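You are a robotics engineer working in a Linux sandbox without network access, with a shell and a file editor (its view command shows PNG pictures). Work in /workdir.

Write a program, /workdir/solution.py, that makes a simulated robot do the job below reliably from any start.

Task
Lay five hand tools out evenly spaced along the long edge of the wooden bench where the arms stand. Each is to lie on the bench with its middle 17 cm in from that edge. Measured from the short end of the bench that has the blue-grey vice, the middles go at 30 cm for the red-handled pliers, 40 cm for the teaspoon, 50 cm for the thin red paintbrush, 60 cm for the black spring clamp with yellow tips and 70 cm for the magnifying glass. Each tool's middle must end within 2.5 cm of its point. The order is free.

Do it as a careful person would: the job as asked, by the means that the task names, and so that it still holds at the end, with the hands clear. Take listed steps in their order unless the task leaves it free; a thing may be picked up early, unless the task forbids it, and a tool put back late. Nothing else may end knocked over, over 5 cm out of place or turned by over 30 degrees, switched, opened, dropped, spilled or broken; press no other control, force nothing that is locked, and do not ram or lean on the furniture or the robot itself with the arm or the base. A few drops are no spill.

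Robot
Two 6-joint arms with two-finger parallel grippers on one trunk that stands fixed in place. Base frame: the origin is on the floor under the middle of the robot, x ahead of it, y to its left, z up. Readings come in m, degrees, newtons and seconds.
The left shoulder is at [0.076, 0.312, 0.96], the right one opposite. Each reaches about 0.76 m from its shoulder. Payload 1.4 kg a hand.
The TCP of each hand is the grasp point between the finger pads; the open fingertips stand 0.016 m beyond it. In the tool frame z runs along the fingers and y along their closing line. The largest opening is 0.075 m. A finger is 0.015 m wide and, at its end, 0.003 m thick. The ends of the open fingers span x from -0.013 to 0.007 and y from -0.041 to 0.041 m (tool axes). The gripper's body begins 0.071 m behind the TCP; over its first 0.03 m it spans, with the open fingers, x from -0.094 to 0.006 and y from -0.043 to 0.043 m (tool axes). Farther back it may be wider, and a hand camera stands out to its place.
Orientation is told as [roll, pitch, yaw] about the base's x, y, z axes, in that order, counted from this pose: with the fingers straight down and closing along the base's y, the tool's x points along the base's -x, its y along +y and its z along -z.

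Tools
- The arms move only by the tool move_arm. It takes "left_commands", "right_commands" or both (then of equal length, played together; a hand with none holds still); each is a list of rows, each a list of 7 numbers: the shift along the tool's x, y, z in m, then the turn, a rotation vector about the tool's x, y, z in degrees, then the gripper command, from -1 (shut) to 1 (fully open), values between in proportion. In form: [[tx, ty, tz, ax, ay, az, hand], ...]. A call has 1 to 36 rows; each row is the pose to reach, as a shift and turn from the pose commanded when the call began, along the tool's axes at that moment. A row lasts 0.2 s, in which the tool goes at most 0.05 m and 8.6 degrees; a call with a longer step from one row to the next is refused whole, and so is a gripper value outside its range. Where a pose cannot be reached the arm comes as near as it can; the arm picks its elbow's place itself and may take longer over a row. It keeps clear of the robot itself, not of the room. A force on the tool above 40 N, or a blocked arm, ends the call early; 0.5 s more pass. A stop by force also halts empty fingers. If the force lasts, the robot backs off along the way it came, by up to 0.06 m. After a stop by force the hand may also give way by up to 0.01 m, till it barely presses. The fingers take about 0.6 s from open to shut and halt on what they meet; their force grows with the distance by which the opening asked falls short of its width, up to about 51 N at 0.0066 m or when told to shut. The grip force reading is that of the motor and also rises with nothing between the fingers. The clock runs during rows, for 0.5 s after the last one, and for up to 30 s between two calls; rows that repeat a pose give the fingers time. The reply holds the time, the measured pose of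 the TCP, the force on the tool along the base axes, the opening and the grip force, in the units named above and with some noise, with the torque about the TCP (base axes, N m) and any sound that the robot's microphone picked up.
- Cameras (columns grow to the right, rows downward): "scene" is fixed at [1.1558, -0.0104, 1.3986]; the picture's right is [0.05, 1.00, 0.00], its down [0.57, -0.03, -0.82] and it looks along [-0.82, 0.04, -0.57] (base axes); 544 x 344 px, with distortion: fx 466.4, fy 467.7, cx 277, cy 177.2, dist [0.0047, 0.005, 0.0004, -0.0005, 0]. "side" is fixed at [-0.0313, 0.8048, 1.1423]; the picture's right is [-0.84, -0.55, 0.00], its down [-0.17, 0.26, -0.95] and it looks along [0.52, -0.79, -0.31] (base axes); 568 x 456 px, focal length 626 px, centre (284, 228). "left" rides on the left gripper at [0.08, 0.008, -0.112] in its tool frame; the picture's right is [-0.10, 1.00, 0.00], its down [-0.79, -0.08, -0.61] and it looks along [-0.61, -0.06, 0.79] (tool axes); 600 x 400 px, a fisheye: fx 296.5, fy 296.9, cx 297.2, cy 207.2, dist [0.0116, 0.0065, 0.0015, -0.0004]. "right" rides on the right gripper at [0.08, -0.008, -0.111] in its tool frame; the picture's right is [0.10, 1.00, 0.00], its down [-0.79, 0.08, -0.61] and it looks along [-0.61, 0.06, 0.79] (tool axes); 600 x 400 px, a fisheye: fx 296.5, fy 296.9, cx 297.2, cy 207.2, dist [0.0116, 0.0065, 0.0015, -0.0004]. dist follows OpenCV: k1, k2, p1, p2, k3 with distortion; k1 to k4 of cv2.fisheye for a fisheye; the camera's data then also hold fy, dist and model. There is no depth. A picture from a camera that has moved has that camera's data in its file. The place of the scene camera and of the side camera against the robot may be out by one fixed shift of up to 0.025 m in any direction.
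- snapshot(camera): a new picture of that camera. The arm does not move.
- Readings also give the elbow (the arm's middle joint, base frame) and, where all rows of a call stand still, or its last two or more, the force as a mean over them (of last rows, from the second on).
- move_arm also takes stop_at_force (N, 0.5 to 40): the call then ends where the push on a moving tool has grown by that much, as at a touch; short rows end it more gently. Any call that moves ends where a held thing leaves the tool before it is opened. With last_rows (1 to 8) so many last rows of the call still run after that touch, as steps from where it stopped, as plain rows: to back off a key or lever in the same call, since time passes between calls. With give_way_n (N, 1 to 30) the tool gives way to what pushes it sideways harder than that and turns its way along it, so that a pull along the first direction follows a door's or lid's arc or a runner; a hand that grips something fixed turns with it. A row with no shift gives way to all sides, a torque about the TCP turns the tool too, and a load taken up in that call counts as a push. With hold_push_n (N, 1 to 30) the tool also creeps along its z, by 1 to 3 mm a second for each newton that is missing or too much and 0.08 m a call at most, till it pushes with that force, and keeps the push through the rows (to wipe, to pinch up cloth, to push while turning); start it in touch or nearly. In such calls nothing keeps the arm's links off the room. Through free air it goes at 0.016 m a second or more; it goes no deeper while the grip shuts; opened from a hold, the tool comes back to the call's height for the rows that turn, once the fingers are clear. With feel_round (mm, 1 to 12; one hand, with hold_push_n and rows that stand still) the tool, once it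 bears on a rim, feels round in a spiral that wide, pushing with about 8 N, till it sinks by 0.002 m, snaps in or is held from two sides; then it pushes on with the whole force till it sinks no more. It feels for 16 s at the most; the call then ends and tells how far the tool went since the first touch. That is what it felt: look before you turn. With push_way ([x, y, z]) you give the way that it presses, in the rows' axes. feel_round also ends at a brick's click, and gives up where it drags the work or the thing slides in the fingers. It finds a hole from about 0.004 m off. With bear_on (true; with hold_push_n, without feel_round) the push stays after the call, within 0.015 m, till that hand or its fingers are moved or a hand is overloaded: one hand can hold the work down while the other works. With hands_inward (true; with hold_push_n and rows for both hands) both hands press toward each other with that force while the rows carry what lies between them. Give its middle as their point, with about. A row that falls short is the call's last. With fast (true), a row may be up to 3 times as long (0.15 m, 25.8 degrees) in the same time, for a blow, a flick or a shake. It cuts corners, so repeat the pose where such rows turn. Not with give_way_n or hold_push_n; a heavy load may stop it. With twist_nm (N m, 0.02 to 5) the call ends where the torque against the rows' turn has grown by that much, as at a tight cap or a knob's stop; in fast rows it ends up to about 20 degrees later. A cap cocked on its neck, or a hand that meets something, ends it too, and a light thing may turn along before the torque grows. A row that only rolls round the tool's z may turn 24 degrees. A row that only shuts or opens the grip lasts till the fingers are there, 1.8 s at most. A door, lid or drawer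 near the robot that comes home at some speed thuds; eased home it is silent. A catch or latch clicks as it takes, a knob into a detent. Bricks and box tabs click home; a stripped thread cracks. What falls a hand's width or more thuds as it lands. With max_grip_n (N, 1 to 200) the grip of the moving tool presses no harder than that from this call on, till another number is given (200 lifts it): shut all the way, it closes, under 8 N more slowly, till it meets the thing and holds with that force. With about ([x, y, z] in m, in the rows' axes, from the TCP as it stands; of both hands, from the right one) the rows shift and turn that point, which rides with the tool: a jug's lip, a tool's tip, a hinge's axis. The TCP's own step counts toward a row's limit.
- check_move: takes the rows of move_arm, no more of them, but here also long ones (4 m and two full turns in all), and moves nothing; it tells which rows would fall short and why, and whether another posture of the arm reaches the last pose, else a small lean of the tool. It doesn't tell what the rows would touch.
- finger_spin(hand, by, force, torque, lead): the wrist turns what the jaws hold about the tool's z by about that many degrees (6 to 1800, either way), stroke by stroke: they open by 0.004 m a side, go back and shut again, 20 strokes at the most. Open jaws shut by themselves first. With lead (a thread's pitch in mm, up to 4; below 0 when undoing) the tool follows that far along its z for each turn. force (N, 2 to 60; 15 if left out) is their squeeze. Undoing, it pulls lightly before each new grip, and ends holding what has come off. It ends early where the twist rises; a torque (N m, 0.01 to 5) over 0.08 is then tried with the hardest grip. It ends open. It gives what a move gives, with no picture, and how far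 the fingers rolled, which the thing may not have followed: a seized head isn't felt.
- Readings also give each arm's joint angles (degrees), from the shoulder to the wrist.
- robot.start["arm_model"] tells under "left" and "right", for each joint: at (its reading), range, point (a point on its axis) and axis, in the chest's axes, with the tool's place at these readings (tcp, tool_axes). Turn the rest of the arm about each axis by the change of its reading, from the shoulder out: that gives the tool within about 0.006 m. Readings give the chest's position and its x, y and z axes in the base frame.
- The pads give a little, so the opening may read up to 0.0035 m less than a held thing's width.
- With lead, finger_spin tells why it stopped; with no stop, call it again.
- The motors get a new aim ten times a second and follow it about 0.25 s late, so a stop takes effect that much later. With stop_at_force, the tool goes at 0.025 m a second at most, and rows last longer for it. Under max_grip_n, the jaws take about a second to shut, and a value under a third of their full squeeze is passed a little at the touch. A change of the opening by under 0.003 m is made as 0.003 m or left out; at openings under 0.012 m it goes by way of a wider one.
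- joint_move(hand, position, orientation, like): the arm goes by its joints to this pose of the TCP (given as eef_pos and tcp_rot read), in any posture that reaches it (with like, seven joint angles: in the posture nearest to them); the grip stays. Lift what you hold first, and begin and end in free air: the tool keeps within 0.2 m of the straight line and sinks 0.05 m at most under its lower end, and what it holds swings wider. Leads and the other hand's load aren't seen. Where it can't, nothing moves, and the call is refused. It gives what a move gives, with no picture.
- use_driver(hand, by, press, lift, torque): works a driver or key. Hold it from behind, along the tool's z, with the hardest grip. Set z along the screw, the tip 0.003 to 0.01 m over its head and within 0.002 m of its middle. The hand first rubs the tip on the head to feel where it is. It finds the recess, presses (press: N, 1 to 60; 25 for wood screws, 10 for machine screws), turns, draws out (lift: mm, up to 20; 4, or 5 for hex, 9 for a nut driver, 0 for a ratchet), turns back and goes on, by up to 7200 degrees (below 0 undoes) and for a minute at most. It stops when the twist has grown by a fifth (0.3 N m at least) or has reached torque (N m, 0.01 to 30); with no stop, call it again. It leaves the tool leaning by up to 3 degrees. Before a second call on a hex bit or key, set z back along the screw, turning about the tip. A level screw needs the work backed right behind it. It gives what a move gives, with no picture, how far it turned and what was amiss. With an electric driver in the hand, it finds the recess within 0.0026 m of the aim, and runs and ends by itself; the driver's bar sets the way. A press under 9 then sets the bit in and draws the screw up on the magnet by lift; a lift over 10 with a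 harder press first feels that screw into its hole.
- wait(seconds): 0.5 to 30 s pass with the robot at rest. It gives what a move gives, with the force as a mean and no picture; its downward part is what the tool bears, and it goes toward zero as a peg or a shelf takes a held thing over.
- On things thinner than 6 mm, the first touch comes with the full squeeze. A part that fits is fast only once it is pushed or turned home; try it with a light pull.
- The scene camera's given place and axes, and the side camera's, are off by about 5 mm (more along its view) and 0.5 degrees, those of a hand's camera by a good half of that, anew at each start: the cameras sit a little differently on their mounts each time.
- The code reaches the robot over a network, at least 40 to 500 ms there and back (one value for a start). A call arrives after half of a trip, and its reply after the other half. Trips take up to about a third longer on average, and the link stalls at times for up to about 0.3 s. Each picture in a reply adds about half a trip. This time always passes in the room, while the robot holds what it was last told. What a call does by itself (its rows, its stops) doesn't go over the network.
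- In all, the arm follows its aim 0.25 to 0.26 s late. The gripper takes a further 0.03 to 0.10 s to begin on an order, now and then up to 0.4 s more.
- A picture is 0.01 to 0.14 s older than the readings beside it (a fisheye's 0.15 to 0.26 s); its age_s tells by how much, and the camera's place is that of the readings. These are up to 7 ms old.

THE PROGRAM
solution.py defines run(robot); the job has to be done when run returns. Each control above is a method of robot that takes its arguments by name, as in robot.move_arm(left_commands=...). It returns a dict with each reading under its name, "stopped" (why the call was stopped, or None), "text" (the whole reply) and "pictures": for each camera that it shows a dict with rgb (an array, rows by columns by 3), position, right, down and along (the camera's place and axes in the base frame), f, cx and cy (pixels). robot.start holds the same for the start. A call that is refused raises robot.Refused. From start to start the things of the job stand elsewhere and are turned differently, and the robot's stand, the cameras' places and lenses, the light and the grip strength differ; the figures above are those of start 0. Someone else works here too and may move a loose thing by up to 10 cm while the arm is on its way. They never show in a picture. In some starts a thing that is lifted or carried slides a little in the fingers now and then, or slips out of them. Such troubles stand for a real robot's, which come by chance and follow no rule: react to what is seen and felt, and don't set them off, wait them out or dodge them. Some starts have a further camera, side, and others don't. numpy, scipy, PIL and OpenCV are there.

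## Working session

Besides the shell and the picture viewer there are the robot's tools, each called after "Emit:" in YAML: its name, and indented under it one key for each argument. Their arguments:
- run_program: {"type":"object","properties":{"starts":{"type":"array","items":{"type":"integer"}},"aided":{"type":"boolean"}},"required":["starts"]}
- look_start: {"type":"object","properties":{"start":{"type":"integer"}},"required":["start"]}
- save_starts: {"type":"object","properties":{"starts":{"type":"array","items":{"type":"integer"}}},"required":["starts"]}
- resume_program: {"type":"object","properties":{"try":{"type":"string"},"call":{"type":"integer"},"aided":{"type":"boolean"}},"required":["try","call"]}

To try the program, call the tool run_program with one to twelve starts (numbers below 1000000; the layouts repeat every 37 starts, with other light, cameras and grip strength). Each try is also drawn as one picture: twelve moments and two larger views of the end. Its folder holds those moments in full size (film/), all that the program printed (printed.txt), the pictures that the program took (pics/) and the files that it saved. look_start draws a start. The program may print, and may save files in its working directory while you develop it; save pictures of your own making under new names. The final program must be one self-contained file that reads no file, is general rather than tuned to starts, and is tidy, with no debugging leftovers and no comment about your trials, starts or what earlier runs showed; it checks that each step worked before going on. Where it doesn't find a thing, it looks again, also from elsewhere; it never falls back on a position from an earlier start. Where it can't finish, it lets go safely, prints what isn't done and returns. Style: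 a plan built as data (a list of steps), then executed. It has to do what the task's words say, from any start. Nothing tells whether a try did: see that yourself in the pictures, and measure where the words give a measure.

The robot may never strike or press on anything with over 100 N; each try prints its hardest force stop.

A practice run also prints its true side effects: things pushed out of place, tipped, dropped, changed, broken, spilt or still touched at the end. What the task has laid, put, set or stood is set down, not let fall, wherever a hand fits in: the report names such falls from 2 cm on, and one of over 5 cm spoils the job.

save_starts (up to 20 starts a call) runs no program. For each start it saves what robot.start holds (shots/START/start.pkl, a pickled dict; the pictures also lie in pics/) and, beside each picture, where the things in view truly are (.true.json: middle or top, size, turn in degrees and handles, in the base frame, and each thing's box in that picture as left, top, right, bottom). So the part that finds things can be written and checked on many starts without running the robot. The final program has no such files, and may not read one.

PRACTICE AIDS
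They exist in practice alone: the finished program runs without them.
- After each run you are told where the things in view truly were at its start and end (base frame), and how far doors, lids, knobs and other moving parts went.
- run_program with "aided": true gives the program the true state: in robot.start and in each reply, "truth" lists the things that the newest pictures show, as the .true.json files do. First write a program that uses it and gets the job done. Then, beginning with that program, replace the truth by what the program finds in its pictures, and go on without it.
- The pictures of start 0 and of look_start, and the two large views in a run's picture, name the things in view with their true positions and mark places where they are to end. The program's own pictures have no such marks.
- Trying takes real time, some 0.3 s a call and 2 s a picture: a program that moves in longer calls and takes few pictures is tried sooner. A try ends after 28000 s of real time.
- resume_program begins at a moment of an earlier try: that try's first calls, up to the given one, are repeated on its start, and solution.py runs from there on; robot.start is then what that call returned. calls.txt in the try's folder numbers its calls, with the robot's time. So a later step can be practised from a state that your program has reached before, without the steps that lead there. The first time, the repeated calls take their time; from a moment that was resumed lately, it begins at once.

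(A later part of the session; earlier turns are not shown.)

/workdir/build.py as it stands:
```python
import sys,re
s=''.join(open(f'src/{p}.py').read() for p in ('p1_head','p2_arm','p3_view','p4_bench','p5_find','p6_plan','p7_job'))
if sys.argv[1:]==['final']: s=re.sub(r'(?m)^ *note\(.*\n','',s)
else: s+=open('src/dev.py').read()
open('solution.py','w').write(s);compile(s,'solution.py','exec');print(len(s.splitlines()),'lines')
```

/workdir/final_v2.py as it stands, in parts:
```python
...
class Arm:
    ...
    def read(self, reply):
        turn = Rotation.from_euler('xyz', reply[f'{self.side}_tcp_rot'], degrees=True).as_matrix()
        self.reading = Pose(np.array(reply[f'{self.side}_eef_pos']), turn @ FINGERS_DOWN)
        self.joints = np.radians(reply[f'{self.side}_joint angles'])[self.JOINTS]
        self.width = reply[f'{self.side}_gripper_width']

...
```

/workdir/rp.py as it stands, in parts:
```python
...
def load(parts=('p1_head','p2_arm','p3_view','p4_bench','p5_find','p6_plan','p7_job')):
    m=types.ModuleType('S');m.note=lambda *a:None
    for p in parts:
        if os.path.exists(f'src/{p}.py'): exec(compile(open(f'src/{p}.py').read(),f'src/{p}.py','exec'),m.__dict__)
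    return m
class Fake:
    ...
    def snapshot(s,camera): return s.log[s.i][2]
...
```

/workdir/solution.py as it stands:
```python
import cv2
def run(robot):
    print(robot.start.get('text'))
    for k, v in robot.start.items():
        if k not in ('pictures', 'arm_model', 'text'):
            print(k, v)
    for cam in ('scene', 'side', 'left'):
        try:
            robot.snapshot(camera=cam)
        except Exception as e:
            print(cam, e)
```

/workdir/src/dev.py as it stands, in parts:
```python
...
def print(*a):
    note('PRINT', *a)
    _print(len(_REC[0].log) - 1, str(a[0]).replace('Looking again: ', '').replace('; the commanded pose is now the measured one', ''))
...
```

Emit:
resume_program:
  try: "022_start88825"
  call: 111

```text
start 88825: the program ran to its end; ended at 172 s after 3 calls; force stops 0; side effects: spoon is still touched; picture: runs/028_start88825/film.png
truly, at the start (base frame, m): pliers middle [0.388, 0.272, 0.758], turned 160.0 degrees; bare bench strip top [0.405, -0.2, 0.75], turned 90.0 degrees; teaspoon middle [0.462, 0.121, 0.757], turned -165.0 degrees; flux brush middle [0.451, -0.004, 0.753], turned 160.0 degrees; spring clamp middle [0.339, -0.087, 0.763], turned -165.0 degrees; magnifying glass middle [0.356, -0.339, 0.759], turned -145.0 degrees; lilac case lid middle [0.622, -0.047, 0.822], turned to -0.0 degrees (shut 0.0, open 105.0); steel heat shield middle [0.639, -0.195, 0.785], turned 90.0 degrees; lilac case middle [0.622, -0.047, 0.784], turned 90.0 degrees; ring cone middle [0.6, 0.35, 0.789], turned 90.0 degrees; vice jaw middle [0.674, 0.49, 0.803], slid to 0.0 (shut 0.0, open 0.038); butane can middle [0.58, 0.25, 0.833], turned 90.0 degrees; quench bowl middle [0.655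, -0.325, 0.773], turned 90.0 degrees
truly, at the end (base frame, m): pliers middle [0.447, 0.292, 0.758], turned -180.0 degrees; bare bench strip top [0.405, -0.2, 0.75], turned 90.0 degrees; teaspoon middle [0.447, 0.188, 0.758], turned 179.0 degrees; flux brush middle [0.451, -0.004, 0.753], turned 160.0 degrees; spring clamp middle [0.339, -0.087, 0.763], turned -165.0 degrees; magnifying glass middle [0.356, -0.339, 0.759], turned -145.0 degrees; butane can middle [0.58, 0.25, 0.833], turned 90.0 degrees; ring cone middle [0.6, 0.35, 0.789], turned 90.0 degrees; lilac case middle [0.622, -0.047, 0.784], turned 90.0 degrees; lilac case lid middle [0.622, -0.047, 0.822], turned to -0.0 degrees (shut 0.0, open 105.0); butane blowtorch middle [0.765, 0.109, 0.821], turned 90.0 degrees; torch gas knob middle [0.765, 0.15, 0.875], turned to 0.0 degrees (shut 0.0, open 120.0); wide silver ring middle [0.79, 0.23, 0.76], turned 90.0 degrees; torch igniter button middle [0.765, 0.125, 0.897], slid to -0.0 (shut 0.0, open 0.005); silver ingot middle [0.79, 0.28, 0.76], turned 170.0 degrees; silver disc middle [0.787, 0.325, 0.755], turned 90.0 degrees
truly, parts that move: lilac case lid turns from 0 (shut) to 105 (open) degrees: -0 at the start, -0 to -0 on the way, -0 at the end; vice jaw slides from 0 (shut) to 38 (open) mm: 0 at the start, 0 to 0 on the way, 0 at the end; torch gas knob turns from 0 (shut) to 120 (open) degrees: 0 at the start, 0 to 0 on the way, 0 at the end; torch igniter button slides from 0 (shut) to 5 (open) mm: -0 at the start, -0 to -0 on the way, -0 at the end; third hand swivel turns from -80 (shut) to 80 (open) degrees: 0 at the start, 0 to 0 on the way, 0 at the end; vice crank turns from 0 (shut) to 3420 (open) degrees: 0 at the start, 0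 to 0 on the way, 0 at the end
t: 171.1
left_eef_pos: [0.4606, 0.1871, 0.7657]
left_tcp_rot: [-2.0, -33.4, 2.6]
left_force: [0.2, -0.5, 1.5]
left_moment: [0.01, 0.02, 0.01]
left_gripper_width: 0.006
left_grasp_force: 60.0
left_joint angles: [17.6, 32.0, 0.0, 121.5, -5.9, 99.0, 16.9]
left_elbow: [0.213, 0.2522, 1.1842]
right_eef_pos: [0.2691, -0.3829, 0.9815]
right_tcp_rot: [1.1, -4.4, 2.6]
right_force: [0.9, 0.8, 1.3]
right_moment: [0.03, -0.02, 0.04]
right_gripper_width: 0.0749
right_grasp_force: 0.1
right_joint angles: [-19.4, -4.9, 0.0, 108.3, 72.9, 87.3, -22.0]
right_elbow: [0.0579, -0.299, 1.2229]
left joints allow a turn about the tool's z of: [140.0, -100.0]
chest position: [-0.0, 0.0001, 0.96]
chest axes: [[1.0, 0.0, 0.0], [0.0, 1.0, 0.0], [0.0, 0.0, 1.0]]
stopped None
t 171.1
left_eef_pos [0.4606, 0.1871, 0.7657]
left_tcp_rot [-2.0, -33.4, 2.6]
left_force [0.2, -0.5, 1.5]
left_moment [0.01, 0.02, 0.01]
left_gripper_width 0.006
left_grasp_force 60.0
left_joint angles [17.6, 32.0, 0.0, 121.5, -5.9, 99.0, 16.9]
left_elbow [0.213, 0.2522, 1.1842]
right_eef_pos [0.2691, -0.3829, 0.9815]
right_tcp_rot [1.1, -4.4, 2.6]
right_force [0.9, 0.8, 1.3]
right_moment [0.03, -0.02, 0.04]
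right_gripper_width 0.0749
right_grasp_force 0.1
right_joint angles [-19.4, -4.9, 0.0, 108.3, 72.9, 87.3, -22.0]
right_elbow [0.0579, -0.299, 1.2229]
left joints allow a turn about the tool's z of [140.0, -100.0]
chest position [-0.0, 0.0001, 0.96]
chest axes [[1.0, 0.0, 0.0], [0.0, 1.0, 0.0], [0.0, 0.0, 1.0]]
```

```bash
cd /workdir && python build.py && cat src/dev.py && cat lg.py
```

```text
1194 lines


# ---- development recorder (not part of the final program)
import pickle as _pickle, time as _time, traceback as _tb
_run = run
_N = []; _REC = []; _JOB = []
_init = Job.__init__
def _i(s, r): _init(s, r); _JOB.append(s)
Job.__init__ = _i
def _f(a):
    B = _JOB[0].bench
    if isinstance(a, Tool): return a.name[:6]
    if isinstance(a, Fit): return 's%.2f v%.2f %s' % (a.score, a.seen, _f(a.place))
    if isinstance(a, Place): return '(%.1f %.1f %.1f)' % (*np.array(B.measure(a.xy)) * 1000, wrap(a.yaw - B.yaw) / DEG) + (' spread %.0f' % (a.spread / DEG) if a.spread else '')
    if isinstance(a, list) and a and isinstance(a[0], Step):
        return ' | '.join('%s %s a%.0f t%.0f o%.0f ->%s c%.1f' % (m.tool.name[:4], m.grasp.arm.side[0], m.grasp.along * 1000, m.grasp.tilt / DEG, m.grasp.opening * 1000, _f(m.target), m.cost) for m in [x.move for x in a if x.action == 'grip'])
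    if isinstance(a, (np.ndarray, float)): return np.array2string(np.asarray(a), precision=1, suppress_small=True)
    return str(a)
def note(*a):
    if a[0] == 'fits': return
    r = _REC[0]; line = '%3d ' % (len(r.log) - 1) + ' '.join(map(_f, a))
    if a[0] == 'sight' and 'truth' in r.start:
        nm = {'paintbrush': 'flux brush'}.get(a[1].name, a[1].name)
        t = [t for t in r.log[-1][2]['truth'] if t['name'] == nm]
        st = [t for _, _, q in r.log for t in q.get('truth') or [] if t['name'] == 'bare bench strip']
        if t and st:
            t = t[0]; y = np.radians(t['yaw'] + 180); c = np.array(t['centre'][:2]) - {'pliers': 0.0078, 'spring clamp': -0.0212}.get(nm, 0) * unit(y + np.pi / 2)
            line += ' true (%.1f %.1f %.1f) z%.1f tilt %s' % ((c[0] - st[0]['top'][0] + .125) * 1000, (st[0]['top'][1] + .79 - c[1]) * 1000, wrap(y) / DEG, (t['centre'][2] - .75) * 1000, t.get('tilt'))
    _N.append(line)
_look = Bench.look
_V = {}
def _l(s, arm):
    e0 = arm.error(arm.joints); v = _look(s, arm); _V[len(_REC[0].log) - 1] = (v.C, v.R, (arm.error(arm.joints) - e0) * [1e3, 1e3, 1e3, 57.3, 57.3, 57.3]); return v
Bench.look = _l
class _Rec:
    def __init__(s, robot):
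        s._r, s.start, s.Refused, s.log = robot, robot.start, robot.Refused, [('start', None, robot.start)]
    def __getattr__(s, name):
        def call(**kw):
            r = getattr(s._r, name)(**kw)
            s.log.append((name, kw, r))
            return r
        return call
_print = print
def print(*a):
    note('PRINT', *a)
    _print(len(_REC[0].log) - 1, str(a[0]).replace('Looking again: ', '').replace('; the commanded pose is now the measured one', ''))
def run(robot):
    rec = _Rec(robot); _REC[:] = [rec]; _JOB.clear(); _N.clear(); _V.clear(); t0 = _time.process_time()
    try:
        _run(rec)
    except BaseException:
        print(_tb.format_exc()[-900:])
    finally:
        if _JOB[0].bench: _N.append(' '.join('%.0f mm from' % (_JOB[0].bench.miss(t, p) / MM) for t, p in _JOB[0].places.items()) + ' cpu %.0f s' % (_time.process_time() - t0))
        _N.append('peak %d MB' % (__import__('resource').getrusage(0).ru_maxrss // 1024))
        _pickle.dump(rec.log, open('log.pkl', 'wb'))
        _pickle.dump((_JOB[0].bench.__dict__ if _JOB[0].bench else None, _V), open('state.pkl', 'wb'))
        open('notes.txt', 'w').write('\n'.join(_N) + '\n')
import pickle,sys,numpy as np
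from kin import rpy
np.set_printoptions(precision=1,suppress=True,linewidth=170,floatmode='fixed')
log=pickle.load(open(sys.argv[1]+'/log.pkl','rb'));last=log[0][2]
for i,(n,k,r) in enumerate(log):
    if int(sys.argv[2])<=i<=int(sys.argv[3]):
        if n=='move_arm':
            key=[a for a in k if 'commands' in a][0];s=key[:-9];row=np.array(k[key][-1]);R=rpy(*last[s+'_tcp_rot'])
            print(i,s[0],len(k[key]),'cmd',R@row[:3]*1000,'got',(np.array(r[s+'_eef_pos'])-last[s+'_eef_pos'])*1000,'at',np.array(r[s+'_eef_pos'])*1000,np.array(r[s+'_tcp_rot']),'F',np.array(r[s+'_force']),'w%.1f'%(r[s+'_gripper_width']*1000),(r['stopped'] or '')[:60])
        else: print(i,n)
    if 'left_eef_pos' in r: last=r
```

Emit:
run_program:
  starts: [88825]

```text
start 88825: the program ran to its end; ended at 381 s after 268 calls; force stops 0; side effects: none; picture: runs/029_start88825/film.png
truly, at the start (base frame, m): pliers middle [0.388, 0.272, 0.758], turned 160.0 degrees; bare bench strip top [0.405, -0.2, 0.75], turned 90.0 degrees; teaspoon middle [0.462, 0.121, 0.757], turned -165.0 degrees; flux brush middle [0.451, -0.004, 0.753], turned 160.0 degrees; spring clamp middle [0.339, -0.087, 0.763], turned -165.0 degrees; magnifying glass middle [0.356, -0.339, 0.759], turned -145.0 degrees; lilac case lid middle [0.622, -0.047, 0.822], turned to -0.0 degrees (shut 0.0, open 105.0); steel heat shield middle [0.639, -0.195, 0.785], turned 90.0 degrees; lilac case middle [0.622, -0.047, 0.784], turned 90.0 degrees; ring cone middle [0.6, 0.35, 0.789], turned 90.0 degrees; vice jaw middle [0.674, 0.49, 0.803], slid to 0.0 (shut 0.0, open 0.038); butane can middle [0.58, 0.25, 0.833], turned 90.0 degrees; quench bowl middle [0.655, -0.325, 0.773], turned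 90.0 degrees
truly, at the end (base frame, m): pliers middle [0.444, 0.293, 0.758], turned -178.0 degrees; bare bench strip top [0.405, -0.2, 0.75], turned 90.0 degrees; teaspoon middle [0.449, 0.19, 0.757], turned 179.0 degrees; flux brush middle [0.445, 0.088, 0.753], turned -179.0 degrees; spring clamp middle [0.442, -0.025, 0.763], turned -179.0 degrees; magnifying glass middle [0.442, -0.111, 0.759], turned 180.0 degrees; butane can middle [0.58, 0.25, 0.833], turned 90.0 degrees; ring cone middle [0.6, 0.35, 0.789], turned 90.0 degrees; brush pot middle [0.61, -0.58, 0.792], turned 90.0 degrees; quench bowl middle [0.655, -0.325, 0.773], turned 90.0 degrees
truly, parts that move: lilac case lid turns from 0 (shut) to 105 (open) degrees: -0 at the start, -0 to -0 on the way, -0 at the end; vice jaw slides from 0 (shut) to 38 (open) mm: 0 at the start, 0 to 0 on the way, 0 at the end; torch gas knob turns from 0 (shut) to 120 (open) degrees: 0 at the start, 0 to 0 on the way, 0 at the end; torch igniter button slides from 0 (shut) to 5 (open) mm: -0 at the start, -0 to -0 on the way, -0 at the end; third hand swivel turns from -80 (shut) to 80 (open) degrees: 0 at the start, 0 to 0 on the way, 0 at the end; vice crank turns from 0 (shut) to 3420 (open) degrees: 0 at the start, 0 to 0 on the way, 0 at the end; third hand arm turns from -25 (shut) to 50 (open) degrees: 0 at the start, 0 to 0 on the way, 0 at the end; third hand jaw turns from 0 (shut) to 10 (open) degrees: -0 at the start, -0 to -0 on the way, -0 at the end
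31 no pliers at the expected place.
92 no paintbrush at the expected place.
268 Done: all five tools lie in the row.
```

```bash
cd /workdir && cp final_v2.py solution.py && grep -n "PRINT\|plan\|teasp" runs/029_start88825/notes.txt | head -20; cat > t40.py <<'EOF'
import pickle,glob,numpy as np,os
from kin import rpy
np.set_printoptions(precision=1,suppress=True,linewidth=170,floatmode='fixed')
for d in sorted(glob.glob('runs/0*')):
    if not os.path.exists(d+'/log.pkl') or int(d[5:8])<12: continue
    log=pickle.load(open(d+'/log.pkl','rb'))
    F=[];st=[]
    for i,(n,k,r) in enumerate(log):
        if n=='move_arm':
            s=[a for a in k if 'commands' in a][0][:-9]
            F.append(np.linalg.norm(r[s+'_force']))
            if r['stopped']: st.append((i,r['stopped'][:70]))
    print(d,len(F),np.sort(F)[-4:],st)
EOF
python t40.py
```

```text
6: 26 survey teaspo s0.57 v0.87 (183.0 467.6 15.0)
7: 26 plan plie l a0 t28 o75 ->(165.0 304.0 0.0) c1.5 | teas l a5 t34 o36 ->(170.0 400.0 0.0) c1.2 | pain l a-5 t28 o37 ->(165.0 500.0 0.0) c1.1 | spri r a-32 t7 o75 ->(165.0 589.5 0.0) c1.4 | magn r a5 t28 o44 ->(165.0 700.0 0.0) c1.6
10: 31 PRINT Looking again: no pliers at the expected place.
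15: 53 survey teaspo s0.56 v0.98 (182.6 467.7 15.5)
16: 53 plan teas l a5 t34 o36 ->(170.0 400.0 0.0) c1.1 | pain l a-5 t28 o37 ->(170.0 500.0 0.0) c1.0 | spri r a-32 t7 o75 ->(170.0 589.5 0.0) c1.3 | magn r a5 t28 o44 ->(165.0 700.0 0.0) c1.5 | plie l a-20 t22 o75 ->(165.0 304.0 0.0) c1.9
17: 56 sight teaspo s0.63 v1.00 (183.6 468.0 15.0) (182.6 467.7 15.5)
18: 58 sight teaspo s0.59 v0.96 (184.5 467.5 15.2) (183.6 468.0 15.0)
25: 87 sight teaspo s0.63 v1.00 (171.0 400.0 -1.4) (170.0 400.0 0.0)
28: 92 PRINT Looking again: no paintbrush at the expected place.
33:115 survey teaspo s0.59 v0.85 (170.3 399.4 -1.8)
34:115 plan pain l a-20 t22 o36 ->(165.0 500.0 0.0) c1.3 | spri r a-32 t7 o75 ->(170.0 589.5 0.0) c1.3 | plie l a-20 t22 o75 ->(170.0 304.0 0.0) c1.4 | magn r a5 t28 o44 ->(165.0 700.0 0.0) c1.6
75:268 survey teaspo s0.59 v0.91 (170.2 399.9 -2.5)
76:268 plan []
77:268 PRINT Done: all five tools lie in the row.
runs/013_start0 177 [10.1 10.8 11.9 14.0] []
runs/013_start1 175 [ 9.5  9.6 10.3 11.7] []
runs/013_start16 204 [10.2 10.8 11.1 14.5] [(71, 'stopped in row 5 (left hand): the held thing left the tool; the comman')]
runs/013_start4 169 [ 9.7  9.7 10.9 11.9] []
runs/013_start6 167 [ 8.8  8.8 10.6 10.7] []
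runs/013_start87 192 [ 9.6 11.2 12.1 14.0] []
runs/014_start87 245 [ 9.7 10.0 11.0 14.4] [(39, 'stopped in row 4 (left hand): the held thing left the tool; the comman')]
runs/015_start45 179 [11.1 11.6 13.5 15.5] []
runs/015_start8 216 [ 8.7  8.8 10.2 12.1] [(178, 'stopped in row 8 (left hand): the held thing left the tool; the comman')]
runs/016_start10 305 [ 9.8 10.5 14.8 14.9] [(105, 'stopped in row 3 (right hand): the held thing left the tool; the comma'), (232, 'stopped in row 4 (right hand): the held thing left the tool; the comma'), (273, 'stopped in row 4 (right hand): the held thing left the tool; the comma')]
runs/016_start11 178 [7.9 8.9 9.5 9.6] []
runs/016_start12 168 [9.2 9.3 9.6 9.7] []
runs/016_start13 209 [10.1 10.3 11.7 12.9] [(188, 'stopped in row 4 (left hand): the held thing left the tool; the comman')]
runs/016_start15 190 [ 9.4 10.2 10.3 11.6] []
runs/016_start17 191 [10.3 11.3 11.7 12.9] []
runs/019_start18 166 [ 9.8 10.3 10.4 10.7] []
runs/019_start19 170 [ 9.8  9.9 11.2 11.8] []
runs/019_start26 181 [10.7 13.0 14.4 16.4] []
runs/020_start26 206 [11.4 12.5 13.5 15.0] []
runs/029_start88825 215 [8.6 8.7 8.8 9.7] []
```

```bash
cd /workdir && cat > solution.py <<'EOF'
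import numpy as np
from scipy.spatial.transform import Rotation
def run(robot):
    r = robot.start
    def show(r): print(r['t'], r['left_eef_pos'], r['left_tcp_rot'], r['left_force'], r['left_moment'], r['left_gripper_width'], r['left_joint angles'], (r['stopped'] or '')[:90])
    show(r)
    for i in range(5):
        R = Rotation.from_euler('xyz', r['left_tcp_rot'], degrees=True).as_matrix() @ np.diag([-1., 1, -1])
        r = robot.move_arm(left_commands=[[*map(float, np.array([0, 0, -0.003]) @ R), 0, 0, 0, -1]])
        show(r)
        if r['stopped']: break
    robot.snapshot(camera='left'); robot.snapshot(camera='side')
EOF
```

```text
(no output)
```

Emit:
resume_program:
  try: "022_start88825"
  call: 109

```text
start 88825: the program ran to its end; ended at 175 s after 7 calls; force stops 0; side effects: spoon is still touched; picture: runs/030_start88825/film.png
truly, at the start (base frame, m): pliers middle [0.388, 0.272, 0.758], turned 160.0 degrees; bare bench strip top [0.405, -0.2, 0.75], turned 90.0 degrees; teaspoon middle [0.462, 0.121, 0.757], turned -165.0 degrees; flux brush middle [0.451, -0.004, 0.753], turned 160.0 degrees; spring clamp middle [0.339, -0.087, 0.763], turned -165.0 degrees; magnifying glass middle [0.356, -0.339, 0.759], turned -145.0 degrees; lilac case lid middle [0.622, -0.047, 0.822], turned to -0.0 degrees (shut 0.0, open 105.0); steel heat shield middle [0.639, -0.195, 0.785], turned 90.0 degrees; lilac case middle [0.622, -0.047, 0.784], turned 90.0 degrees; ring cone middle [0.6, 0.35, 0.789], turned 90.0 degrees; vice jaw middle [0.674, 0.49, 0.803], slid to 0.0 (shut 0.0, open 0.038); butane can middle [0.58, 0.25, 0.833], turned 90.0 degrees; quench bowl middle [0.655, -0.325, 0.773], turned 90.0 degrees
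truly, at the end (base frame, m): pliers middle [0.447, 0.292, 0.758], turned -180.0 degrees; bare bench strip top [0.405, -0.2, 0.75], turned 90.0 degrees; teaspoon middle [0.453, 0.186, 0.757], turned 179.0 degrees; flux brush middle [0.451, -0.004, 0.753], turned 160.0 degrees; spring clamp middle [0.339, -0.087, 0.763], turned -165.0 degrees; magnifying glass middle [0.356, -0.339, 0.759], turned -145.0 degrees; butane can middle [0.58, 0.25, 0.833], turned 90.0 degrees; ring cone middle [0.6, 0.35, 0.789], turned 90.0 degrees; lilac case middle [0.622, -0.047, 0.784], turned 90.0 degrees; lilac case lid middle [0.622, -0.047, 0.822], turned to -0.0 degrees (shut 0.0, open 105.0); butane blowtorch middle [0.765, 0.109, 0.821], turned 90.0 degrees; torch gas knob middle [0.765, 0.15, 0.875], turned to 0.0 degrees (shut 0.0, open 120.0); wide silver ring middle [0.79, 0.23, 0.76], turned 90.0 degrees; torch igniter button middle [0.765, 0.125, 0.897], slid to -0.0 (shut 0.0, open 0.005); silver ingot middle [0.79, 0.28, 0.76], turned 170.0 degrees; silver disc middle [0.787, 0.325, 0.755], turned 90.0 degrees
truly, parts that move: lilac case lid turns from 0 (shut) to 105 (open) degrees: -0 at the start, -0 to -0 on the way, -0 at the end; vice jaw slides from 0 (shut) to 38 (open) mm: 0 at the start, 0 to 0 on the way, 0 at the end; torch gas knob turns from 0 (shut) to 120 (open) degrees: 0 at the start, 0 to 0 on the way, 0 at the end; torch igniter button slides from 0 (shut) to 5 (open) mm: -0 at the start, -0 to -0 on the way, -0 at the end; third hand swivel turns from -80 (shut) to 80 (open) degrees: 0 at the start, 0 to 0 on the way, 0 at the end; vice crank turns from 0 (shut) to 3420 (open) degrees: 0 at the start, 0 to 0 on the way, 0 at the end
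169.3 [0.4621, 0.1874, 0.7724] [-2.0, -33.3, 2.7] [-1.7, -0.5, 2.7] [0.03, 0.04, 0.06] 0.006 [17.4, 31.1, 0.0, 120.8, -4.2, 98.9, 16.9] 
170.2 [0.4624, 0.1871, 0.7696] [-2.0, -33.3, 2.6] [0.0, -0.2, 3.8] [0.05, 0.08, -0.02] 0.006 [17.5, 31.7, 0.0, 120.8, -4.8, 99.0, 16.9] 
171.0 [0.4626, 0.1873, 0.7666] [-2.0, -33.3, 2.7] [0.1, -0.3, 2.8] [0.05, 0.09, 0.02] 0.006 [17.5, 32.2, 0.0, 120.8, -5.3, 98.9, 16.9] 
171.9 [0.4644, 0.1867, 0.7658] [-2.2, -33.7, 2.8] [-0.1, -1.1, 1.8] [0.03, -0.01, -0.03] 0.0058 [17.5, 32.5, 0.0, 120.8, -6.0, 99.0, 16.9] 
172.8 [0.4661, 0.1855, 0.7648] [-2.5, -34.2, 2.9] [0.3, -0.3, 5.5] [0.08, 0.18, 0.04] 0.006 [17.5, 32.8, 0.0, 121.0, -7.0, 98.9, 16.9] 
173.7 [0.4663, 0.1857, 0.7646] [-2.5, -34.3, 2.9] [-0.4, -1.1, 6.7] [0.13, 0.13, 0.03] 0.006 [17.5, 32.8, 0.0, 121.0, -7.2, 98.9, 16.9]
```

```bash
cd /workdir && cp final_v2.py solution.py && python -c "
import ast;ast.parse(open('solution.py').read());print('ok')
print([s%37 for s in (55500,55539,55577,55616,55655,55694,333010,333050,333090,333128,333152,333196)])" && cat ev2.py | head -50
```

```text
ok
[0, 2, 3, 5, 7, 9, 10, 13, 16, 17, 4, 11]
import numpy as np
# start: strip top (x, y), then end middles of pliers, teaspoon, brush, clamp, magnifier, as reported
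R={20:[(.455,-.2),(.491,.292),(.5,.186),(.499,.088),(.5,-.024),(.491,-.113)],
21:[(.455,-.2),(.501,.291),(.5,.187),(.493,.088),(.497,-.022),(.489,-.113)],
22:[(.405,-.2),(.446,.294),(.451,.189),(.45,.092),(.445,-.022),(.443,-.111)],
23:[(.505,-.15),(.544,.343),(.549,.237),(.549,.139),(.551,.027),(.541,-.061)],
24:[(.455,-.25),(.5,.245),(.496,.139),(.499,.042),(.498,-.07),(.491,-.16)],
25:[(.405,-.2),(.445,.292),(.452,.184),(.456,.089),(.443,-.024),(.44,-.113)],
26:[(.505,-.25),(.546,.249),(.555,.144),(.548,.042),(.553,-.072),(.543,-.157)],
27:[(.455,-.25),(.498,.24),(.498,.138),(.497,.04),(.499,-.071),(.49,-.161)],
28:[(.455,-.2),(.49,.295),(.498,.189),(.509,.085),(.495,-.022),(.495,-.109)],
29:[(.455,-.25),(.499,.242),(.498,.137),(.491,.038),(.496,-.071),(.49,-.161)],
30:[(.405,-.2),(.45,.295),(.449,.191),(.462,.087),(.443,-.022),(.442,-.111)],
31:[(.455,-.2),(.498,.293),(.498,.188),(.499,.089),(.498,-.02),(.493,-.111)],
32:[(.455,-.2),(.498,.291),(.499,.189),(.5,.087),(.499,-.021),(.491,-.112)],
33:[(.505,-.25),(.551,.239),(.549,.135),(.56,.036),(.548,-.076),(.543,-.163)],
34:[(.455,-.2),(.494,.29),(.498,.188),(.501,.085),(.492,-.022),(.492,-.112)],
35:[(.405,-.2),(.444,.291),(.451,.186),(.452,.088),(.446,-.023),(.445,-.109)],
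36:[(.455,-.2),(.499,.29),(.502,.187),(.503,.088),(.503,-.023),(.496,-.11)],
}
for s,(b,*p) in R.items():
    g=[(b[0]+.045,b[1]+.79-a) for a in (.3,.4,.5,.6,.7)]
    print(s,(np.linalg.norm(np.subtract(p,g),axis=1)*1000).round())
```

Emit:
run_program:
  starts: [55500,55539,55577,55616,55655,55694]

```text
start 55500: the program ran to its end; ended at 303 s after 207 calls; force stops 0; side effects: none; picture: runs/031_start55500/film.png
truly, at the start (base frame, m): pliers middle [0.473, 0.334, 0.758], turned 160.0 degrees; bare bench strip top [0.505, -0.2, 0.75], turned 90.0 degrees; teaspoon middle [0.517, 0.098, 0.757], turned -165.0 degrees; flux brush middle [0.438, 0.013, 0.753], turned 160.0 degrees; spring clamp middle [0.555, -0.098, 0.763], turned -165.0 degrees; magnifying glass middle [0.458, -0.273, 0.759], turned -145.0 degrees
truly, at the end (base frame, m): pliers middle [0.544, 0.291, 0.758], turned -180.0 degrees; bare bench strip top [0.505, -0.2, 0.75], turned 90.0 degrees; teaspoon middle [0.551, 0.188, 0.757], turned 179.0 degrees; flux brush middle [0.543, 0.089, 0.753], turned 180.0 degrees; spring clamp middle [0.548, -0.02, 0.763], turned -180.0 degrees; magnifying glass middle [0.541, -0.109, 0.759], turned -179.0 degrees
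truly, parts that move: lilac case lid turns from 0 (shut) to 105 (open) degrees: -0 at the start, -0 to -0 on the way, -0 at the end; vice jaw slides from 0 (shut) to 38 (open) mm: 0 at the start, 0 to 0 on the way, 0 at the end; torch igniter button slides from 0 (shut) to 5 (open) mm: -0 at the start, -0 to -0 on the way, -0 at the end; torch gas knob turns from 0 (shut) to 120 (open) degrees: 0 at the start, 0 to 0 on the way, 0 at the end; third hand swivel turns from -80 (shut) to 80 (open) degrees: 0 at the start, 0 to 0 on the way, 0 at the end; third hand arm turns from -25 (shut) to 50 (open) degrees: 0 at the start, 0 to 0 on the way, 0 at the end; third hand jaw turns from 0 (shut) to 10 (open) degrees: -0 at the start, -0 to -0 on the way, -0 at the end; vice crank turns from 0 (shut) to 3420 (open) degrees: 0 at the start, 0 to 0 on the way, 0 at the end
Done: all five tools lie in the row.

start 55539: the program ran to its end; ended at 307 s after 210 calls; force stops 0; side effects: none; picture: runs/031_start55539/film.png
truly, at the start (base frame, m): pliers middle [0.55, 0.225, 0.758], turned 160.0 degrees; bare bench strip top [0.505, -0.2, 0.75], turned 90.0 degrees; teaspoon middle [0.56, 0.106, 0.757], turned -165.0 degrees; flux brush middle [0.559, 0.015, 0.753], turned 160.0 degrees; spring clamp middle [0.498, -0.159, 0.763], turned -165.0 degrees; magnifying glass middle [0.504, -0.379, 0.759], turned -145.0 degrees; lilac case lid middle [0.722, -0.046, 0.822], turned to -0.0 degrees (shut 0.0, open 105.0)
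truly, at the end (base frame, m): pliers middle [0.546, 0.291, 0.758], turned 180.0 degrees; bare bench strip top [0.505, -0.2, 0.75], turned 90.0 degrees; teaspoon middle [0.549, 0.187, 0.757], turned -180.0 degrees; flux brush middle [0.546, 0.088, 0.753], turned -180.0 degrees; spring clamp middle [0.547, -0.024, 0.763], turned 180.0 degrees; magnifying glass middle [0.542, -0.113, 0.759], turned -179.0 degrees
truly, parts that move: lilac case lid turns from 0 (shut) to 105 (open) degrees: -0 at the start, -0 to -0 on the way, -0 at the end; vice jaw slides from 0 (shut) to 38 (open) mm: 0 at the start, 0 to 0 on the way, 0 at the end; torch gas knob turns from 0 (shut) to 120 (open) degrees: 0 at the start, 0 to 0 on the way, 0 at the end; torch igniter button slides from 0 (shut) to 5 (open) mm: -0 at the start, -0 to -0 on the way, -0 at the end; third hand swivel turns from -80 (shut) to 80 (open) degrees: 0 at the start, 0 to 0 on the way, 0 at the end; third hand arm turns from -25 (shut) to 50 (open) degrees: 0 at the start, 0 to 0 on the way, 0 at the end; third hand jaw turns from 0 (shut) to 10 (open) degrees: -0 at the start, -0 to -0 on the way, -0 at the end
Done: all five tools lie in the row.

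start 55577: the program ran to its end; ended at 399 s after 271 calls; force stops 0; side effects: none; picture: runs/031_start55577/film.png
truly, at the start (base frame, m): pliers middle [0.416, 0.313, 0.758], turned 160.0 degrees; bare bench strip top [0.455, -0.15, 0.75], turned 90.0 degrees; teaspoon middle [0.394, 0.182, 0.757], turned -165.0 degrees; flux brush middle [0.481, 0.062, 0.753], turned 160.0 degrees; spring clamp middle [0.403, -0.066, 0.763], turned -165.0 degrees; magnifying glass middle [0.478, -0.248, 0.759], turned -145.0 degrees; butane can middle [0.63, 0.3, 0.833], turned 90.0 degrees; lilac case lid middle [0.672, 0.004, 0.822], turned to -0.0 degrees (shut 0.0, open 105.0); steel heat shield middle [0.689, -0.145, 0.785], turned 90.0 degrees; lilac case middle [0.671, 0.004, 0.784], turned 90.0 degrees; ring cone middle [0.65, 0.4, 0.789], turned 90.0 degrees
truly, at the end (base frame, m): pliers middle [0.495, 0.342, 0.758], turned 180.0 degrees; bare bench strip top [0.455, -0.15, 0.75], turned 90.0 degrees; teaspoon middle [0.498, 0.238, 0.757], turned -180.0 degrees; flux brush middle [0.494, 0.139, 0.753], turned -179.0 degrees; spring clamp middle [0.495, 0.03, 0.763], turned 180.0 degrees; magnifying glass middle [0.491, -0.06, 0.759], turned -178.0 degrees; butane can middle [0.63, 0.3, 0.833], turned 90.0 degrees; ring cone middle [0.65, 0.4, 0.789], turned 90.0 degrees
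truly, parts that move: lilac case lid turns from 0 (shut) to 105 (open) degrees: -0 at the start, -0 to -0 on the way, -0 at the end; vice jaw slides from 0 (shut) to 38 (open) mm: 0 at the start, 0 to 0 on the way, 0 at the end; torch igniter button slides from 0 (shut) to 5 (open) mm: -0 at the start, -0 to -0 on the way, -0 at the end; torch gas knob turns from 0 (shut) to 120 (open) degrees: 0 at the start, 0 to 0 on the way, 0 at the end; third hand swivel turns from -80 (shut) to 80 (open) degrees: 0 at the start, 0 to 0 on the way, 0 at the end; third hand arm turns from -25 (shut) to 50 (open) degrees: 0 at the start, 0 to 0 on the way, 0 at the end; third hand jaw turns from 0 (shut) to 10 (open) degrees: -0 at the start, -0 to -0 on the way, -0 at the end
Looking again: no magnifying glass at the expected place.
Looking again: the left arm was stopped: stopped in row 5 (left hand): the held thing left the tool; the commanded pose is now the measured one.
Done: all five tools lie in the row.

start 55616: the program ran to its end; ended at 381 s after 252 calls; force stops 0; side effects: none; picture: runs/031_start55616/film.png
truly, at the start (base frame, m): pliers middle [0.448, 0.19, 0.758], turned 160.0 degrees; bare bench strip top [0.405, -0.25, 0.75], turned 90.0 degrees; teaspoon middle [0.46, 0.083, 0.757], turned -165.0 degrees; flux brush middle [0.38, -0.049, 0.753], turned 160.0 degrees; spring clamp middle [0.432, -0.154, 0.763], turned -165.0 degrees; magnifying glass middle [0.411, -0.328, 0.759], turned -145.0 degrees; lilac case lid middle [0.622, -0.097, 0.822], turned to -0.0 degrees (shut 0.0, open 105.0); lilac case middle [0.622, -0.097, 0.784], turned 90.0 degrees; steel heat shield middle [0.639, -0.245, 0.785], turned 90.0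 degrees; butane can middle [0.58, 0.2, 0.833], turned 90.0 degrees; quench bowl middle [0.655, -0.375, 0.773], turned 90.0 degrees; third hand swivel middle [0.74, -0.271, 0.818], turned to 0.0 degrees (shut -80.0, open 80.0); third hand stand middle [0.74, -0.272, 0.781], turned 90.0 degrees; ring cone middle [0.6, 0.3, 0.789], turned 90.0 degrees; third hand arm middle [0.76, -0.301, 0.818], turned to 0.0 degrees (shut -25.0, open 50.0); torch igniter button middle [0.765, 0.075, 0.897], slid to -0.0 (shut 0.0, open 0.005)
truly, at the end (base frame, m): pliers middle [0.449, 0.242, 0.758], turned 179.0 degrees; bare bench strip top [0.405, -0.25, 0.75], turned 90.0 degrees; teaspoon middle [0.448, 0.14, 0.757], turned 180.0 degrees; flux brush middle [0.449, 0.038, 0.753], turned -180.0 degrees; spring clamp middle [0.449, -0.073, 0.763], turned 180.0 degrees; magnifying glass middle [0.443, -0.163, 0.759], turned -178.0 degrees; butane can middle [0.58, 0.2, 0.833], turned 90.0 degrees; ring cone middle [0.6, 0.3, 0.789], turned 90.0 degrees; steel heat shield middle [0.639, -0.245, 0.785], turned 90.0 degrees; quench bowl middle [0.655, -0.375, 0.773], turned 90.0 degrees; vice jaw middle [0.674, 0.44, 0.803], slid to 0.0 (shut 0.0, open 0.038)
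truly, parts that move: lilac case lid turns from 0 (shut) to 105 (open) degrees: -0 at the start, -0 to -0 on the way, -0 at the end; third hand swivel turns from -80 (shut) to 80 (open) degrees: 0 at the start, 0 to 0 on the way, 0 at the end; third hand arm turns from -25 (shut) to 50 (open) degrees: 0 at the start, 0 to 0 on the way, 0 at the end; torch igniter button slides from 0 (shut) to 5 (open) mm: -0 at the start, -0 to -0 on the way, -0 at the end; vice jaw slides from 0 (shut) to 38 (open) mm: 0 at the start, 0 to 0 on the way, 0 at the end; torch gas knob turns from 0 (shut) to 120 (open) degrees: 0 at the start, 0 to 0 on the way, 0 at the end; vice crank turns from 0 (shut) to 3420 (open) degrees: 0 at the start, 0 to 0 on the way, 0 at the end; third hand jaw turns from 0 (shut) to 10 (open) degrees: -0 at the start, -0 to -0 on the way, -0 at the end
Looking again: the left arm was stopped: stopped in row 3 (left hand): the held thing left the tool; the commanded pose is now the measured one.
Done: all five tools lie in the row.

start 55655: the program ran to its end; ended at 262 s after 202 calls; force stops 0; side effects: none; picture: runs/031_start55655/film.png
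truly, at the start (base frame, m): pliers middle [0.446, 0.277, 0.758], turned 160.0 degrees; bare bench strip top [0.455, -0.15, 0.75], turned 90.0 degrees; teaspoon middle [0.463, 0.132, 0.757], turned -165.0 degrees; flux brush middle [0.443, 0.048, 0.753], turned 160.0 degrees; spring clamp middle [0.445, -0.161, 0.763], turned -165.0 degrees; magnifying glass middle [0.481, -0.336, 0.759], turned -145.0 degrees; steel heat shield middle [0.689, -0.145, 0.785], turned 90.0 degrees; lilac case lid middle [0.672, 0.003, 0.822], turned to -0.0 degrees (shut 0.0, open 105.0); lilac case middle [0.672, 0.003, 0.784], turned 90.0 degrees; quench bowl middle [0.705, -0.275, 0.773], turned 90.0 degrees; ring cone middle [0.65, 0.4, 0.789], turned 90.0 degrees; third hand swivel middle [0.79, -0.171, 0.818], turned to 0.0 degrees (shut -80.0, open 80.0)
truly, at the end (base frame, m): pliers middle [0.5, 0.345, 0.758], turned -180.0 degrees; bare bench strip top [0.455, -0.15, 0.75], turned 90.0 degrees; teaspoon middle [0.498, 0.24, 0.757], turned 179.0 degrees; flux brush middle [0.497, 0.14, 0.753], turned 179.0 degrees; spring clamp middle [0.492, 0.031, 0.763], turned 179.0 degrees; magnifying glass middle [0.49, -0.059, 0.759], turned -178.0 degrees; butane can middle [0.63, 0.3, 0.833], turned 90.0 degrees; ring cone middle [0.65, 0.4, 0.789], turned 90.0 degrees
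truly, parts that move: lilac case lid turns from 0 (shut) to 105 (open) degrees: -0 at the start, -0 to -0 on the way, -0 at the end; third hand swivel turns from -80 (shut) to 80 (open) degrees: 0 at the start, 0 to 0 on the way, 0 at the end; vice jaw slides from 0 (shut) to 38 (open) mm: 0 at the start, 0 to 0 on the way, 0 at the end; torch gas knob turns from 0 (shut) to 120 (open) degrees: 0 at the start, 0 to 0 on the way, 0 at the end; torch igniter button slides from 0 (shut) to 5 (open) mm: -0 at the start, -0 to -0 on the way, -0 at the end; vice crank turns from 0 (shut) to 3420 (open) degrees: 0 at the start, 0 to 0 on the way, 0 at the end; third hand arm turns from -25 (shut) to 50 (open) degrees: 0 at the start, 0 to 0 on the way, 0 at the end; lamp button slides from 0 (shut) to 3 (open) mm: -0 at the start, -0 to -0 on the way, -0 at the end
Done: all five tools lie in the row.

start 55694: the program ran to its end; ended at 268 s after 203 calls; force stops 0; side effects: none; picture: runs/031_start55694/film.png
truly, at the start (base frame, m): pliers middle [0.482, 0.229, 0.758], turned 160.0 degrees; bare bench strip top [0.505, -0.2, 0.75], turned 90.0 degrees; teaspoon middle [0.467, 0.112, 0.757], turned -165.0 degrees; flux brush middle [0.532, 0.007, 0.753], turned 160.0 degrees; spring clamp middle [0.473, -0.119, 0.763], turned -165.0 degrees; magnifying glass middle [0.507, -0.335, 0.759], turned -145.0 degrees; lilac case lid middle [0.722, -0.046, 0.822], turned to -0.0 degrees (shut 0.0, open 105.0)
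truly, at the end (base frame, m): pliers middle [0.543, 0.293, 0.758], turned 180.0 degrees; bare bench strip top [0.505, -0.2, 0.75], turned 90.0 degrees; teaspoon middle [0.547, 0.191, 0.757], turned 179.0 degrees; flux brush middle [0.55, 0.09, 0.753], turned 180.0 degrees; spring clamp middle [0.542, -0.019, 0.763], turned 179.0 degrees; magnifying glass middle [0.547, -0.109, 0.759], turned -178.0 degrees
truly, parts that move: lilac case lid turns from 0 (shut) to 105 (open) degrees: -0 at the start, -0 to -0 on the way, -0 at the end; vice jaw slides from 0 (shut) to 38 (open) mm: 0 at the start, 0 to 0 on the way, 0 at the end; torch gas knob turns from 0 (shut) to 120 (open) degrees: 0 at the start, 0 to 0 on the way, 0 at the end; torch igniter button slides from 0 (shut) to 5 (open) mm: -0 at the start, -0 to -0 on the way, -0 at the end; third hand swivel turns from -80 (shut) to 80 (open) degrees: 0 at the start, 0 to 0 on the way, 0 at the end; third hand arm turns from -25 (shut) to 50 (open) degrees: 0 at the start, 0 to 0 on the way, 0 at the end; third hand jaw turns from 0 (shut) to 10 (open) degrees: -0 at the start, -0 to -0 on the way, -0 at the end
Done: all five tools lie in the row.
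```

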